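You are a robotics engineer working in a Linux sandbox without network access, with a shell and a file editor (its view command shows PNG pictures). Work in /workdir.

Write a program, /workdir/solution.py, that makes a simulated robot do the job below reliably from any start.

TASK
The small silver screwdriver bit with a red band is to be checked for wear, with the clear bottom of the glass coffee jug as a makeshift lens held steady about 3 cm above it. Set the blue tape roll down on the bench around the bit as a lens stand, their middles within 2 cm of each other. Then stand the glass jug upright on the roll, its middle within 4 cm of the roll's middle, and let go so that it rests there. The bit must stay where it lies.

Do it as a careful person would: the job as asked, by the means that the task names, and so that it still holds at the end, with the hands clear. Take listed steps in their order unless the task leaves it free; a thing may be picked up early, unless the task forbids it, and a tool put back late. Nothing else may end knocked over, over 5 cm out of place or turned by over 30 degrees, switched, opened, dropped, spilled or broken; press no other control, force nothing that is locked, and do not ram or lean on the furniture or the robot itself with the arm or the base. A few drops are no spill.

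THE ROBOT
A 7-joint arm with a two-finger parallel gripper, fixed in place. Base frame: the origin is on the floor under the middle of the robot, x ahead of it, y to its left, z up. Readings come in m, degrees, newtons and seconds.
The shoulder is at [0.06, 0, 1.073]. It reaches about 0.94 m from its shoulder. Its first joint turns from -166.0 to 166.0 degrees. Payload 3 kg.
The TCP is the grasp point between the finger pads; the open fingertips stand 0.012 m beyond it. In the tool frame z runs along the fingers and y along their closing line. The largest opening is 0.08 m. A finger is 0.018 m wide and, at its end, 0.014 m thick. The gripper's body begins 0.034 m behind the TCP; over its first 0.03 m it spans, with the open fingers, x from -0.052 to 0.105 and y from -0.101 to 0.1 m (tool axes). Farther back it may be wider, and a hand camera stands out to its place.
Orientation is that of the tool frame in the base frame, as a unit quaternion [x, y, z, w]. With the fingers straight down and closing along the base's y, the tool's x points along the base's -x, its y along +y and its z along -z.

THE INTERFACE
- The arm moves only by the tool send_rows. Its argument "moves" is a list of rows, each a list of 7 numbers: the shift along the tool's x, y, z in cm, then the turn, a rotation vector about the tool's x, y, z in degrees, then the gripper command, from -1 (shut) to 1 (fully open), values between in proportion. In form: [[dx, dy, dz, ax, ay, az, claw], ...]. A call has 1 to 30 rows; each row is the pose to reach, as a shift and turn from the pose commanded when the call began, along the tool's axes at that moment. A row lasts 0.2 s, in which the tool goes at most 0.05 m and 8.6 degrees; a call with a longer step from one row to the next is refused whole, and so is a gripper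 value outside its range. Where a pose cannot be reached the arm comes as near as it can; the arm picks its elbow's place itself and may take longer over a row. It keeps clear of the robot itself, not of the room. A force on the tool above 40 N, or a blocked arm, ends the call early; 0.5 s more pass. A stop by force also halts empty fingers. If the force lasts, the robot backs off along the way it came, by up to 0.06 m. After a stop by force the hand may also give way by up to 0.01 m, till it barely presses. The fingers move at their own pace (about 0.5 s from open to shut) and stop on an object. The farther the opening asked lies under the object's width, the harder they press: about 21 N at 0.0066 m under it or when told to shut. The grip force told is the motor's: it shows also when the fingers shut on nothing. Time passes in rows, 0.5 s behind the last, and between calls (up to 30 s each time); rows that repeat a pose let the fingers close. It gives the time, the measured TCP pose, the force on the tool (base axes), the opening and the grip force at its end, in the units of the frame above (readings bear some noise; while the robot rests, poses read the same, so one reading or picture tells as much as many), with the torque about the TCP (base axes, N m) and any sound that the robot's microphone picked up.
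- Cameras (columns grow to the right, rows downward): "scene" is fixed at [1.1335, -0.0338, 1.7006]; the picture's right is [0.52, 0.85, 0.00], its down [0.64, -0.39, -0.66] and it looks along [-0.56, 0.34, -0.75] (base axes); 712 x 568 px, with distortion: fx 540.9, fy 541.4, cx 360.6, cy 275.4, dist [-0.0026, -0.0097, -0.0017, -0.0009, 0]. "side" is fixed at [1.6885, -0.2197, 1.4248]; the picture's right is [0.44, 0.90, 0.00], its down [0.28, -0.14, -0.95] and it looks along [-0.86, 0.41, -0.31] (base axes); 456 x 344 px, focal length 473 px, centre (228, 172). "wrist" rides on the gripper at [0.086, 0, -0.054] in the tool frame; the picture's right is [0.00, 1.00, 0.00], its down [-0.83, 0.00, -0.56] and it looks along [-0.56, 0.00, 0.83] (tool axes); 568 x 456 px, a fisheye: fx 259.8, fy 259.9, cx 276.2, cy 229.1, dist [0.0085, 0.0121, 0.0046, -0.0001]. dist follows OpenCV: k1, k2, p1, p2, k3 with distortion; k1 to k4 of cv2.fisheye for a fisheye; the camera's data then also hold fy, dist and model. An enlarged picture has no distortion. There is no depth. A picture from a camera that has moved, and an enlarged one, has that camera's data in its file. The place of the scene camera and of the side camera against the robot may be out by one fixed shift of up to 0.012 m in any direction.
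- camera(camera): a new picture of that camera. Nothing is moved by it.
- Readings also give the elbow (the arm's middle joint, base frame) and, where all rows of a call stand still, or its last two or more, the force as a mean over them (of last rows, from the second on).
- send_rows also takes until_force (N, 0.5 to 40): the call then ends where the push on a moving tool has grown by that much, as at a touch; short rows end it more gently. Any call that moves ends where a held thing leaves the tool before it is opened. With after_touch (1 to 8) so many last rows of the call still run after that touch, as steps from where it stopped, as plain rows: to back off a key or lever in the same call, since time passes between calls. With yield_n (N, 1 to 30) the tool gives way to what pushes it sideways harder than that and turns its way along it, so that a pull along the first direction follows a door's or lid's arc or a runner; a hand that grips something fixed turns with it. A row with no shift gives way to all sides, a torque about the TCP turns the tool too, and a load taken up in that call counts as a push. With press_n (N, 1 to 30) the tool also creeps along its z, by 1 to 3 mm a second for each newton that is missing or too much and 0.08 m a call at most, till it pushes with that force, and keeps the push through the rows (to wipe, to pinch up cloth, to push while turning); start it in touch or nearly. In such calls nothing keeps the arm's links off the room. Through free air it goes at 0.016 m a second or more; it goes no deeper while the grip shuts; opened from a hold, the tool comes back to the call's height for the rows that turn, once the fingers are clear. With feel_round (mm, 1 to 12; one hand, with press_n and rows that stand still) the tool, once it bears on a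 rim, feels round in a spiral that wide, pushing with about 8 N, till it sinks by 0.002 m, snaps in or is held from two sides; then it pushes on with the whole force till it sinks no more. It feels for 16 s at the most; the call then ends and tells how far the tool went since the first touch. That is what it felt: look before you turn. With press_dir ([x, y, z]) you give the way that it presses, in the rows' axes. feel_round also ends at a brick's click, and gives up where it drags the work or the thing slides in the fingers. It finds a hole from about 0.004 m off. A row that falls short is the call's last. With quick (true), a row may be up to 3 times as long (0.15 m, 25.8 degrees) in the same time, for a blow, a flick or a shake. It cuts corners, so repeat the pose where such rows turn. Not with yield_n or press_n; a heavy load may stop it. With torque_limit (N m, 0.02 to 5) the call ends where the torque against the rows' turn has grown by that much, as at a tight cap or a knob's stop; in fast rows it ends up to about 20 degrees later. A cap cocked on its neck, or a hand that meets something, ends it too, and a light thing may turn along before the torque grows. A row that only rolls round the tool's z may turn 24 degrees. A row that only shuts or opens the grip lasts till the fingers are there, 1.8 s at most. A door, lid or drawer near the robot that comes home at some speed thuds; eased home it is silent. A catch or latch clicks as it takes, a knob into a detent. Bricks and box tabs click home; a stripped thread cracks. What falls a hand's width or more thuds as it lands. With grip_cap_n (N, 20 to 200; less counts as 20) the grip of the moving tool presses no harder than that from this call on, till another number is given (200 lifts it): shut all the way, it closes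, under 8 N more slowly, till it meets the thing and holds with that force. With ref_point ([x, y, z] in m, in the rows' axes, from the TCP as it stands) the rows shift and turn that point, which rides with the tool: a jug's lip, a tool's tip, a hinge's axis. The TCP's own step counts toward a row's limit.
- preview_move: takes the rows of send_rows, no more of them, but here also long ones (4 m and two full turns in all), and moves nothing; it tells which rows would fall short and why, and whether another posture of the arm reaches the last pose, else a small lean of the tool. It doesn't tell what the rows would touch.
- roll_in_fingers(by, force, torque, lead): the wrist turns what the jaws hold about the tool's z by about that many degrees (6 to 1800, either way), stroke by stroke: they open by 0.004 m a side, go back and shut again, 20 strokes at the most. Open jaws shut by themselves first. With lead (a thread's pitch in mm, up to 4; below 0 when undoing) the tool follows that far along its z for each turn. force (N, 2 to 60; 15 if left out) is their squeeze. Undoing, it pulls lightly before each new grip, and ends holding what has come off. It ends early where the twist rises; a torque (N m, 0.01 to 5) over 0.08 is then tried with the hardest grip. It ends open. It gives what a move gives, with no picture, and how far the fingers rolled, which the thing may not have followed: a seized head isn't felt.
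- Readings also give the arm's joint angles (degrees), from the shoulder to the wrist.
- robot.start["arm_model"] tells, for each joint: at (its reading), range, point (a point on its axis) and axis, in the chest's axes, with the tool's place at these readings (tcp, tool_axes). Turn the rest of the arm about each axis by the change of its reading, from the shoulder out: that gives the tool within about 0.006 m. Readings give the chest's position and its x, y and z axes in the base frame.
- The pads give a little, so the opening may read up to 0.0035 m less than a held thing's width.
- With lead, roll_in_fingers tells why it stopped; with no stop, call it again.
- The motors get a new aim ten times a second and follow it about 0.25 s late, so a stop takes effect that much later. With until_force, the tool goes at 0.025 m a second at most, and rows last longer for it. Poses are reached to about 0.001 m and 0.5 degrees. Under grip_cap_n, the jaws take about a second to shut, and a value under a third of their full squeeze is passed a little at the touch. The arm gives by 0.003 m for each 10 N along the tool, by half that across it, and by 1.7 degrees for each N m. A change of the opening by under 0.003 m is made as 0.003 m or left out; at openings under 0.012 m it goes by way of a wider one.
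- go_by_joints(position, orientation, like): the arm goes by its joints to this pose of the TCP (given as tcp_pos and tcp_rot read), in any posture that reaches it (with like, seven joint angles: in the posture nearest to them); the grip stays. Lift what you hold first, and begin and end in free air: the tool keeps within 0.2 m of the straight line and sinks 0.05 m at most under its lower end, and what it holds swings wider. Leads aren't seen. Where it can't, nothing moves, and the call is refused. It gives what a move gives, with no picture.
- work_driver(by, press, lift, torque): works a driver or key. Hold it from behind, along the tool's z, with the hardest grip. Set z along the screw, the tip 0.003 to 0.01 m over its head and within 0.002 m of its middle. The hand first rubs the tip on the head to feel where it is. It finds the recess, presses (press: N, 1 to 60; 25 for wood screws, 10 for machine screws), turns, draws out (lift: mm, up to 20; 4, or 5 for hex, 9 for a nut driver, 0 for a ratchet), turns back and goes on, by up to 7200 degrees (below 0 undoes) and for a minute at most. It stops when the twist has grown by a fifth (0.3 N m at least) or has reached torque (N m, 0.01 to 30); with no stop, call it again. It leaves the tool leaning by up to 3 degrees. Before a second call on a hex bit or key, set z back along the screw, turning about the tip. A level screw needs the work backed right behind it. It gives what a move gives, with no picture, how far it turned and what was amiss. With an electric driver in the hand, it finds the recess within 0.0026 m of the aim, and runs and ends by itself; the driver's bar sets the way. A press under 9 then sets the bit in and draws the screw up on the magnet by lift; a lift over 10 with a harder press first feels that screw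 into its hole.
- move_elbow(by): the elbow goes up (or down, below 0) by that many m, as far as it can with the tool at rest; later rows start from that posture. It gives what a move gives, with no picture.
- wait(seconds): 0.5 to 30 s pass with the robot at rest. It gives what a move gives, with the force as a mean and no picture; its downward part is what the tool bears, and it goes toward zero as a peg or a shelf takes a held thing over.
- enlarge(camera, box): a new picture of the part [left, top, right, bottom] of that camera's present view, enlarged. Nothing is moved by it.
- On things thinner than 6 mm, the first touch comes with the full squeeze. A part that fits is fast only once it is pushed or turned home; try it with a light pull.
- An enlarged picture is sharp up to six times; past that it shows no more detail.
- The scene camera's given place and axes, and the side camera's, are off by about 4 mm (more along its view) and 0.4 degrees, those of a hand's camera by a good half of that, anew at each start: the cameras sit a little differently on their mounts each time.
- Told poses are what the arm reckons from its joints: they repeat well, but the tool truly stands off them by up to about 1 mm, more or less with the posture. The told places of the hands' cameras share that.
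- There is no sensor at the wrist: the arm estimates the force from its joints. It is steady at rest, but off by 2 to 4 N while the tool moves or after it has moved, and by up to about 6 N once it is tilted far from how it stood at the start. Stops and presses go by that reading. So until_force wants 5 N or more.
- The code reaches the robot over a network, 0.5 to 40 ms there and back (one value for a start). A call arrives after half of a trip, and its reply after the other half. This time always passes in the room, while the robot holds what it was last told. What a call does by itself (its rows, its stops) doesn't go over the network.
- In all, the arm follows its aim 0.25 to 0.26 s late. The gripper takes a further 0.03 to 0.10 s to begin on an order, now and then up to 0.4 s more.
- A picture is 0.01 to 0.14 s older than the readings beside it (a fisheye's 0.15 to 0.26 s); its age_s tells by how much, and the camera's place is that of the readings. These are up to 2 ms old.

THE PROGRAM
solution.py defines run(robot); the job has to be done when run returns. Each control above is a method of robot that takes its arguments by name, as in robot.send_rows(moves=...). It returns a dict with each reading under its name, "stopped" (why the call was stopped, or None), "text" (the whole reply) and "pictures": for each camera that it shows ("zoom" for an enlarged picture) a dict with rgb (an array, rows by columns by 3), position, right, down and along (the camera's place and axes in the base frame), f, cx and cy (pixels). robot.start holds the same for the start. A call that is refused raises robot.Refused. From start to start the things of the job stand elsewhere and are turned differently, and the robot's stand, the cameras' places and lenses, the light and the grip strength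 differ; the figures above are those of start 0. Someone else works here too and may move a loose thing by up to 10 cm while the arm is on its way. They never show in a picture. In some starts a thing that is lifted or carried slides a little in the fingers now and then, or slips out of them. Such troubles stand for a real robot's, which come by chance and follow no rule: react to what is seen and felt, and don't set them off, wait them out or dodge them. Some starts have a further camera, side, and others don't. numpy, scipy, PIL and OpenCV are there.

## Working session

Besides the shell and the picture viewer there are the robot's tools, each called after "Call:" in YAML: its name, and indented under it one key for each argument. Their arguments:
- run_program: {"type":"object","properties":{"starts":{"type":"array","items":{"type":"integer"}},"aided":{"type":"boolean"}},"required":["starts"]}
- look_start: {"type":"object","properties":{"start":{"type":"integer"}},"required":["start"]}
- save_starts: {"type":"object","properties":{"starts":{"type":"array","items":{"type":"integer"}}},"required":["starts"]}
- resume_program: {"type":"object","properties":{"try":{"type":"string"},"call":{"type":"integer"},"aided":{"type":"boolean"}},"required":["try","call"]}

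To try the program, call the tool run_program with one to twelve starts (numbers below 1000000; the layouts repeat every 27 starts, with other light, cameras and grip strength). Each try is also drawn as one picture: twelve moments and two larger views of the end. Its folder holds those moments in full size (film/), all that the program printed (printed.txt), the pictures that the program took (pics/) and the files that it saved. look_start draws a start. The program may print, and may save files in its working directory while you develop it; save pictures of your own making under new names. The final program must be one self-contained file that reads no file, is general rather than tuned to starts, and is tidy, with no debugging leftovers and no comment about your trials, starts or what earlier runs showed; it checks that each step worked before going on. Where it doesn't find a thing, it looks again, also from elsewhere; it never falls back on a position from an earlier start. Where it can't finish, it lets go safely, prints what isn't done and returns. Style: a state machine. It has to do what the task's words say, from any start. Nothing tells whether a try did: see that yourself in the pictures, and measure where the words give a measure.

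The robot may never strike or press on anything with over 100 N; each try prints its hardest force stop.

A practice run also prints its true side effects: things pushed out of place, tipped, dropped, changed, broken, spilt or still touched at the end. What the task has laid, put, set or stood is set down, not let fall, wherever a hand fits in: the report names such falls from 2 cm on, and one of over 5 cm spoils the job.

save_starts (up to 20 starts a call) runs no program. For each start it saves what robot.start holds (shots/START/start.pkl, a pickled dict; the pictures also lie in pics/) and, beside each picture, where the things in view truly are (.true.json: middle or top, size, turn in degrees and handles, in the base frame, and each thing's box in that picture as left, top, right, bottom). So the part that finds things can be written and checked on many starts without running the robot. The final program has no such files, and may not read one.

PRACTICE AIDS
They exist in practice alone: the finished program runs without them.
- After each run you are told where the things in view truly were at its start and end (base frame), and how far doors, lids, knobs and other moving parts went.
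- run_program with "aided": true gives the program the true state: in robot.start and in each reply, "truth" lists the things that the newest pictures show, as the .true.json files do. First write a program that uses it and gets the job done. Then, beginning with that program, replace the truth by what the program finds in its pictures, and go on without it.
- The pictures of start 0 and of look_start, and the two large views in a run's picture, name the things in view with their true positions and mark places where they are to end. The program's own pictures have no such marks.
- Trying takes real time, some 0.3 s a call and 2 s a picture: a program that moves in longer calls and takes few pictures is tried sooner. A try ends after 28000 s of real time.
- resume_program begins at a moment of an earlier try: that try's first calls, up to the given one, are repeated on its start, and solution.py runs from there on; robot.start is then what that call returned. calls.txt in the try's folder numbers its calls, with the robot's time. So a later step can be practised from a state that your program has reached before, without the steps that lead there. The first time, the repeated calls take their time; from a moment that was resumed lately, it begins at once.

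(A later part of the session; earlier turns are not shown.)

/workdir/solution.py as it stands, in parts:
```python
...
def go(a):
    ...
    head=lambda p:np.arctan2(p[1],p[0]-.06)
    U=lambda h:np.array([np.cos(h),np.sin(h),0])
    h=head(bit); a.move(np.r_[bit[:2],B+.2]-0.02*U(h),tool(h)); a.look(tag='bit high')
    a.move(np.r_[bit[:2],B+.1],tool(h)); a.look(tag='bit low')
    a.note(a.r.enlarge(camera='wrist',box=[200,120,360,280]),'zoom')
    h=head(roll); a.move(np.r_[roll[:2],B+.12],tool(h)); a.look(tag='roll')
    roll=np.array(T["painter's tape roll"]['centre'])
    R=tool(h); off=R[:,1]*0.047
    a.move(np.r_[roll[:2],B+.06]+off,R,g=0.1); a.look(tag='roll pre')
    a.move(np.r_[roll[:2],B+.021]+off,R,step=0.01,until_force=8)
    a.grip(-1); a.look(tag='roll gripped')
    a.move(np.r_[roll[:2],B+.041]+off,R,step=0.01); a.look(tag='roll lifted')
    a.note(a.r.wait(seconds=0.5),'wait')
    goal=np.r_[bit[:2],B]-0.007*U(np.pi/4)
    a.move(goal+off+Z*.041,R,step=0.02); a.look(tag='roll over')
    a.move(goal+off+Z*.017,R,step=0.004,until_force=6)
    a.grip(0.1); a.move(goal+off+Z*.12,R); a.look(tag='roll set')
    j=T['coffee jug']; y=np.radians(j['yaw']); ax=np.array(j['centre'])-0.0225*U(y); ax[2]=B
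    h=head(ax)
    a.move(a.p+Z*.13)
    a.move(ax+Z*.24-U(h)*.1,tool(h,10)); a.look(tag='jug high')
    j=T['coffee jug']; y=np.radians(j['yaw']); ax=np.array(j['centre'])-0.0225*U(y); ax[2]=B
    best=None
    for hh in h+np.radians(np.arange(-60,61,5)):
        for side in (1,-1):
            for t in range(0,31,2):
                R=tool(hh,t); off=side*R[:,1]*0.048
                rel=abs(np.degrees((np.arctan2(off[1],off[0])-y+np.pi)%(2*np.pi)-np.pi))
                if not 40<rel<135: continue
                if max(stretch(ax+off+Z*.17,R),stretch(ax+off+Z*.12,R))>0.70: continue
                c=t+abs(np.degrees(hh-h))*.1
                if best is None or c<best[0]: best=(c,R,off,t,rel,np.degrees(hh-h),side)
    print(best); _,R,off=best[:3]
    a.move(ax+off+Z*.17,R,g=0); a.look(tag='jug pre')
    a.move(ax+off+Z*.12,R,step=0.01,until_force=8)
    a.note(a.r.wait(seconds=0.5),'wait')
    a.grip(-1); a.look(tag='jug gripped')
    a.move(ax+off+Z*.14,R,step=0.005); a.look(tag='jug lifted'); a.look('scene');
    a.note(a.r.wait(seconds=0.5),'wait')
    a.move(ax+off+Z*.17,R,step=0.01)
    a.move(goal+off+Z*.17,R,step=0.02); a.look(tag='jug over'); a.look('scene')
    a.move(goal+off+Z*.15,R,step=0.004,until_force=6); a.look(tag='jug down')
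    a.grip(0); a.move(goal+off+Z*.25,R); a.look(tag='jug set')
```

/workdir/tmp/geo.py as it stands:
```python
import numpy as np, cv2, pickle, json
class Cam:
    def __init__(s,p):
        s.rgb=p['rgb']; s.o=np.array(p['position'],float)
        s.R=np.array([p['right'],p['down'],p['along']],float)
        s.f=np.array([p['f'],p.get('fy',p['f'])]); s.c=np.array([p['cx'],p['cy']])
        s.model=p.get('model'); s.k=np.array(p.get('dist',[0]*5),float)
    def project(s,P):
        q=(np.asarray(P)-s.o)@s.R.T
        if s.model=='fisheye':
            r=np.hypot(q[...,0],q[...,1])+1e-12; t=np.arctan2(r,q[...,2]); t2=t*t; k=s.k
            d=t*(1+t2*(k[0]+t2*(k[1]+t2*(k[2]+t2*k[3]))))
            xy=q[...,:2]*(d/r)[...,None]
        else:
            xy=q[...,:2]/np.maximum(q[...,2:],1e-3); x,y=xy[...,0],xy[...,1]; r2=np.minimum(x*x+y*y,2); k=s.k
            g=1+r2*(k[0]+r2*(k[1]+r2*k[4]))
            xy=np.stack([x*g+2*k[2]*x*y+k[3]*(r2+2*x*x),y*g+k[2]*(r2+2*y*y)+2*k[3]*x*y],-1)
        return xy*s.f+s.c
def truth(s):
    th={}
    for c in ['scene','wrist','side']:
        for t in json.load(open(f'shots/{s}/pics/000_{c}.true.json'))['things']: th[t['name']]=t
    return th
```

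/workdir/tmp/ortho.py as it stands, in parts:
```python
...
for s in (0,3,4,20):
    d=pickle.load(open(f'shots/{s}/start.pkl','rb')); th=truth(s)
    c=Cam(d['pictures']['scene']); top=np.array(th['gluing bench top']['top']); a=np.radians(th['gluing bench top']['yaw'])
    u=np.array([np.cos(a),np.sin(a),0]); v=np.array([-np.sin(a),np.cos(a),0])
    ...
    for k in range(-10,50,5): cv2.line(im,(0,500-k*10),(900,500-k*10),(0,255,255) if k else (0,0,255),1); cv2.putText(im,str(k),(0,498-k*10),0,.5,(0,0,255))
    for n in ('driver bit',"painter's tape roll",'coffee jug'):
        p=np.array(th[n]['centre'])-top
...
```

```bash
cd /workdir; cat > tmp/meas.py <<'E'
import sys; sys.path.insert(0,'tmp')
from geo import *
from scipy.optimize import least_squares
L=pickle.load(open('runs/004_start3/log.pkl','rb'))
ims=[]
def circ(c,r,z,n=120):
    a=np.linspace(0,2*np.pi,n); return np.c_[c[0]+r*np.cos(a),c[1]+r*np.sin(a),np.full(n,z)]
for tag,r in L:
    if tag in('roll','roll pre','jug high','jug pre','jug lifted','jug set','roll set','jug over','roll lifted'):
        c=Cam(r['pictures']['wrist']); t={x['name']:x for x in r['truth']}
        im=cv2.resize(c.rgb[:,:,::-1],None,fx=1.15,fy=1.15)
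        def draw(P,col):
            for p in (c.project(P)+.5)*1.15-.5: 
                if abs(p).max()<2000: im[int(np.clip(p[1]+.5,0,im.shape[0]-1)),int(np.clip(p[0]+.5,0,im.shape[1]-1))]=col
        ro=t["painter's tape roll"]['centre']
        for R in (.056,.036):
            for dz in(-.018,.018): draw(circ(ro,R,ro[2]+dz),(0,255,255))
        j=t['coffee jug']; y=np.radians(j['yaw']); u=np.array([np.cos(y),np.sin(y),0]); ax=np.array(j['centre'])-.0225*u; ax[2]-=.066
        for z in(.110,.124): draw(circ(ax,.05,ax[2]+z),(0,0,255))
        draw(circ(ax,.05,ax[2]+.132),(0,255,0)); draw(circ(ax,.06,ax[2]),(0,255,0))
        H=np.array([[.05,.117],[.088,.117],[.1,.105],[.1,.04],[.092,.03]])
        H=np.vstack([np.linspace(H[i],H[i+1],15) for i in range(4)])
        draw(ax+H[:,:1]*u+H[:,1:]*[0,0,1],(255,0,255))
        cv2.putText(im,tag,(5,20),0,.6,(0,255,255),2); ims.append(im)
cv2.imwrite('tmp/m.png',np.vstack([np.hstack(ims[i:i+3]) for i in (0,3,6)]))
for s in range(27):
    d=pickle.load(open(f'shots/{s}/start.pkl','rb')); w=d['pictures']['wrist']
    print(s,d['chest position'],d['arm_model']['point'][0],w['rgb'].shape,w['f'],w['cx'],w['cy'],w['model'],d['pictures']['scene']['rgb'].shape,d['pictures']['scene']['f'],d['joint angles'])
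E
python3 tmp/meas.py
```

```text
0 [-0.0, 0.0, 1.073] [0.06, 0.0, 0.0] (456, 568, 3) 259.8 276.2 229.1 fisheye (568, 712, 3) 540.9 [71.7, -4.5, 0.6, 106.6, 0.0, 77.8, 72.3]
1 [-0.0001, 0.0, 1.073] [0.06, 0.0, 0.0] (456, 568, 3) 259.8 276.2 229.1 fisheye (568, 712, 3) 703.9 [25.4, -28.6, 2.9, 128.9, 1.4, 79.7, 27.7]
2 [0.0001, -0.0002, 1.0732] [0.06, 0.0, 0.0] (456, 568, 3) 259.8 276.2 229.1 fisheye (568, 712, 3) 625.9 [21.1, -33.3, 2.8, 136.9, 1.6, 76.4, 23.0]
3 [-0.0, -0.0, 1.073] [0.06, 0.0, 0.0] (456, 568, 3) 259.8 276.2 229.1 fisheye (568, 712, 3) 658.3 [0.7, -11.8, 0.7, 121.3, 0.2, 70.6, 1.3]
4 [0.0, -0.0002, 1.0731] [0.06, 0.0, 0.0] (456, 568, 3) 259.8 276.2 229.1 fisheye (568, 712, 3) 712.2 [72.6, -22.8, -12.9, 133.0, -5.3, 69.3, 62.5]
5 [0.0001, -0.0001, 1.0731] [0.06, 0.0, 0.0] (456, 568, 3) 259.8 276.2 229.1 fisheye (568, 712, 3) 715.6 [13.2, -44.1, -1.2, 146.3, -0.8, 77.8, 12.6]
6 [-0.0, -0.0, 1.0732] [0.06, 0.0, 0.0] (456, 568, 3) 259.8 276.2 229.1 fisheye (568, 712, 3) 651.9 [64.2, -16.1, 1.7, 116.4, 0.5, 79.7, 65.8]
7 [-0.0002, 0.0002, 1.0732] [0.06, 0.0, 0.0] (456, 568, 3) 259.8 276.2 229.1 fisheye (568, 712, 3) 671.4 [42.3, -19.3, 1.4, 124.1, 0.5, 75.3, 43.5]
8 [-0.0002, -0.0001, 1.0729] [0.06, 0.0, 0.0] (456, 568, 3) 259.8 276.2 229.1 fisheye (568, 712, 3) 725.8 [56.8, -19.7, 1.4, 127.1, 0.6, 72.6, 58.0]
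9 [-0.0001, 0.0, 1.073] [0.06, 0.0, 0.0] (456, 568, 3) 259.8 276.2 229.1 fisheye (568, 712, 3) 624.6 [6.0, -49.9, 30.7, 140.3, 23.0, 85.7, 25.2]
10 [0.0002, -0.0001, 1.073] [0.06, 0.0, 0.0] (456, 568, 3) 259.8 276.2 229.1 fisheye (568, 712, 3) 696.4 [-2.2, -12.6, -1.1, 124.0, -0.3, 68.6, -3.2]
11 [-0.0001, 0.0002, 1.073] [0.06, 0.0, 0.0] (456, 568, 3) 259.8 276.2 229.1 fisheye (568, 712, 3) 682.2 [9.6, -26.1, 2.9, 122.4, 1.3, 83.6, 11.9]
12 [0.0002, -0.0003, 1.0731] [0.06, 0.0, 0.0] (456, 568, 3) 259.8 276.2 229.1 fisheye (568, 712, 3) 750.2 [36.1, -24.8, 0.8, 136.0, 0.5, 68.8, 36.7]
13 [0.0001, -0.0001, 1.073] [0.06, 0.0, 0.0] (456, 568, 3) 259.8 276.2 229.1 fisheye (568, 712, 3) 778.1 [77.2, -32.7, 3.0, 132.3, 1.6, 80.5, 79.4]
14 [0.0002, 0.0002, 1.0729] [0.06, 0.0, 0.0] (456, 568, 3) 259.8 276.2 229.1 fisheye (568, 712, 3) 623.6 [29.7, -13.2, 1.0, 117.6, 0.2, 75.5, 30.6]
15 [0.0001, 0.0002, 1.073] [0.06, 0.0, 0.0] (456, 568, 3) 259.8 276.2 229.1 fisheye (568, 712, 3) 778.1 [57.5, -27.0, 34.1, 132.8, 15.7, 70.7, 83.3]
16 [-0.0, 0.0001, 1.0732] [0.06, 0.0, 0.0] (456, 568, 3) 259.8 276.2 229.1 fisheye (568, 712, 3) 728.1 [-6.5, -44.8, -6.4, 142.1, -4.4, 82.5, -10.6]
17 [0.0001, 0.0001, 1.073] [0.06, 0.0, 0.0] (456, 568, 3) 259.8 276.2 229.1 fisheye (568, 712, 3) 672.2 [33.5, -11.8, 0.7, 115.3, 0.2, 76.4, 34.3]
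18 [-0.0, 0.0001, 1.073] [0.06, 0.0, 0.0] (456, 568, 3) 259.8 276.2 229.1 fisheye (568, 712, 3) 737.6 [19.1, -37.1, 1.7, 145.4, 1.1, 71.7, 20.1]
19 [-0.0, 0.0, 1.0731] [0.06, 0.0, 0.0] (456, 568, 3) 259.8 276.2 229.1 fisheye (568, 712, 3) 670.7 [-9.3, -32.1, -1.8, 137.4, -0.9, 74.7, -10.6]
20 [0.0001, -0.0, 1.0731] [0.06, 0.0, 0.0] (456, 568, 3) 259.8 276.2 229.1 fisheye (568, 712, 3) 535.1 [66.6, -15.6, 1.6, 119.3, 0.4, 76.3, 68.1]
21 [-0.0, -0.0001, 1.073] [0.06, 0.0, 0.0] (456, 568, 3) 259.8 276.2 229.1 fisheye (568, 712, 3) 728.1 [32.5, -13.7, 1.3, 112.7, 0.4, 81.1, 33.7]
22 [0.0, 0.0001, 1.0731] [0.06, 0.0, 0.0] (456, 568, 3) 259.8 276.2 229.1 fisheye (568, 712, 3) 609.8 [40.9, -20.6, 1.6, 121.3, 0.6, 79.2, 42.4]
23 [0.0, -0.0, 1.0729] [0.06, 0.0, 0.0] (456, 568, 3) 259.8 276.2 229.1 fisheye (568, 712, 3) 701.1 [70.9, -18.6, -4.0, 124.1, -1.3, 74.4, 67.4]
24 [-0.0001, 0.0001, 1.0729] [0.06, 0.0, 0.0] (456, 568, 3) 259.8 276.2 229.1 fisheye (568, 712, 3) 778.1 [-7.8, -20.2, -2.5, 132.7, -1.0, 67.4, -9.7]
25 [0.0, 0.0001, 1.0731] [0.06, 0.0, 0.0] (456, 568, 3) 259.8 276.2 229.1 fisheye (568, 712, 3) 778.1 [10.4, -39.4, 3.7, 138.4, 2.4, 80.9, 13.0]
26 [0.0, 0.0, 1.0731] [0.06, 0.0, 0.0] (456, 568, 3) 259.8 276.2 229.1 fisheye (568, 712, 3) 778.1 [32.1, -36.3, 1.8, 142.1, 1.2, 74.2, 33.2]
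```

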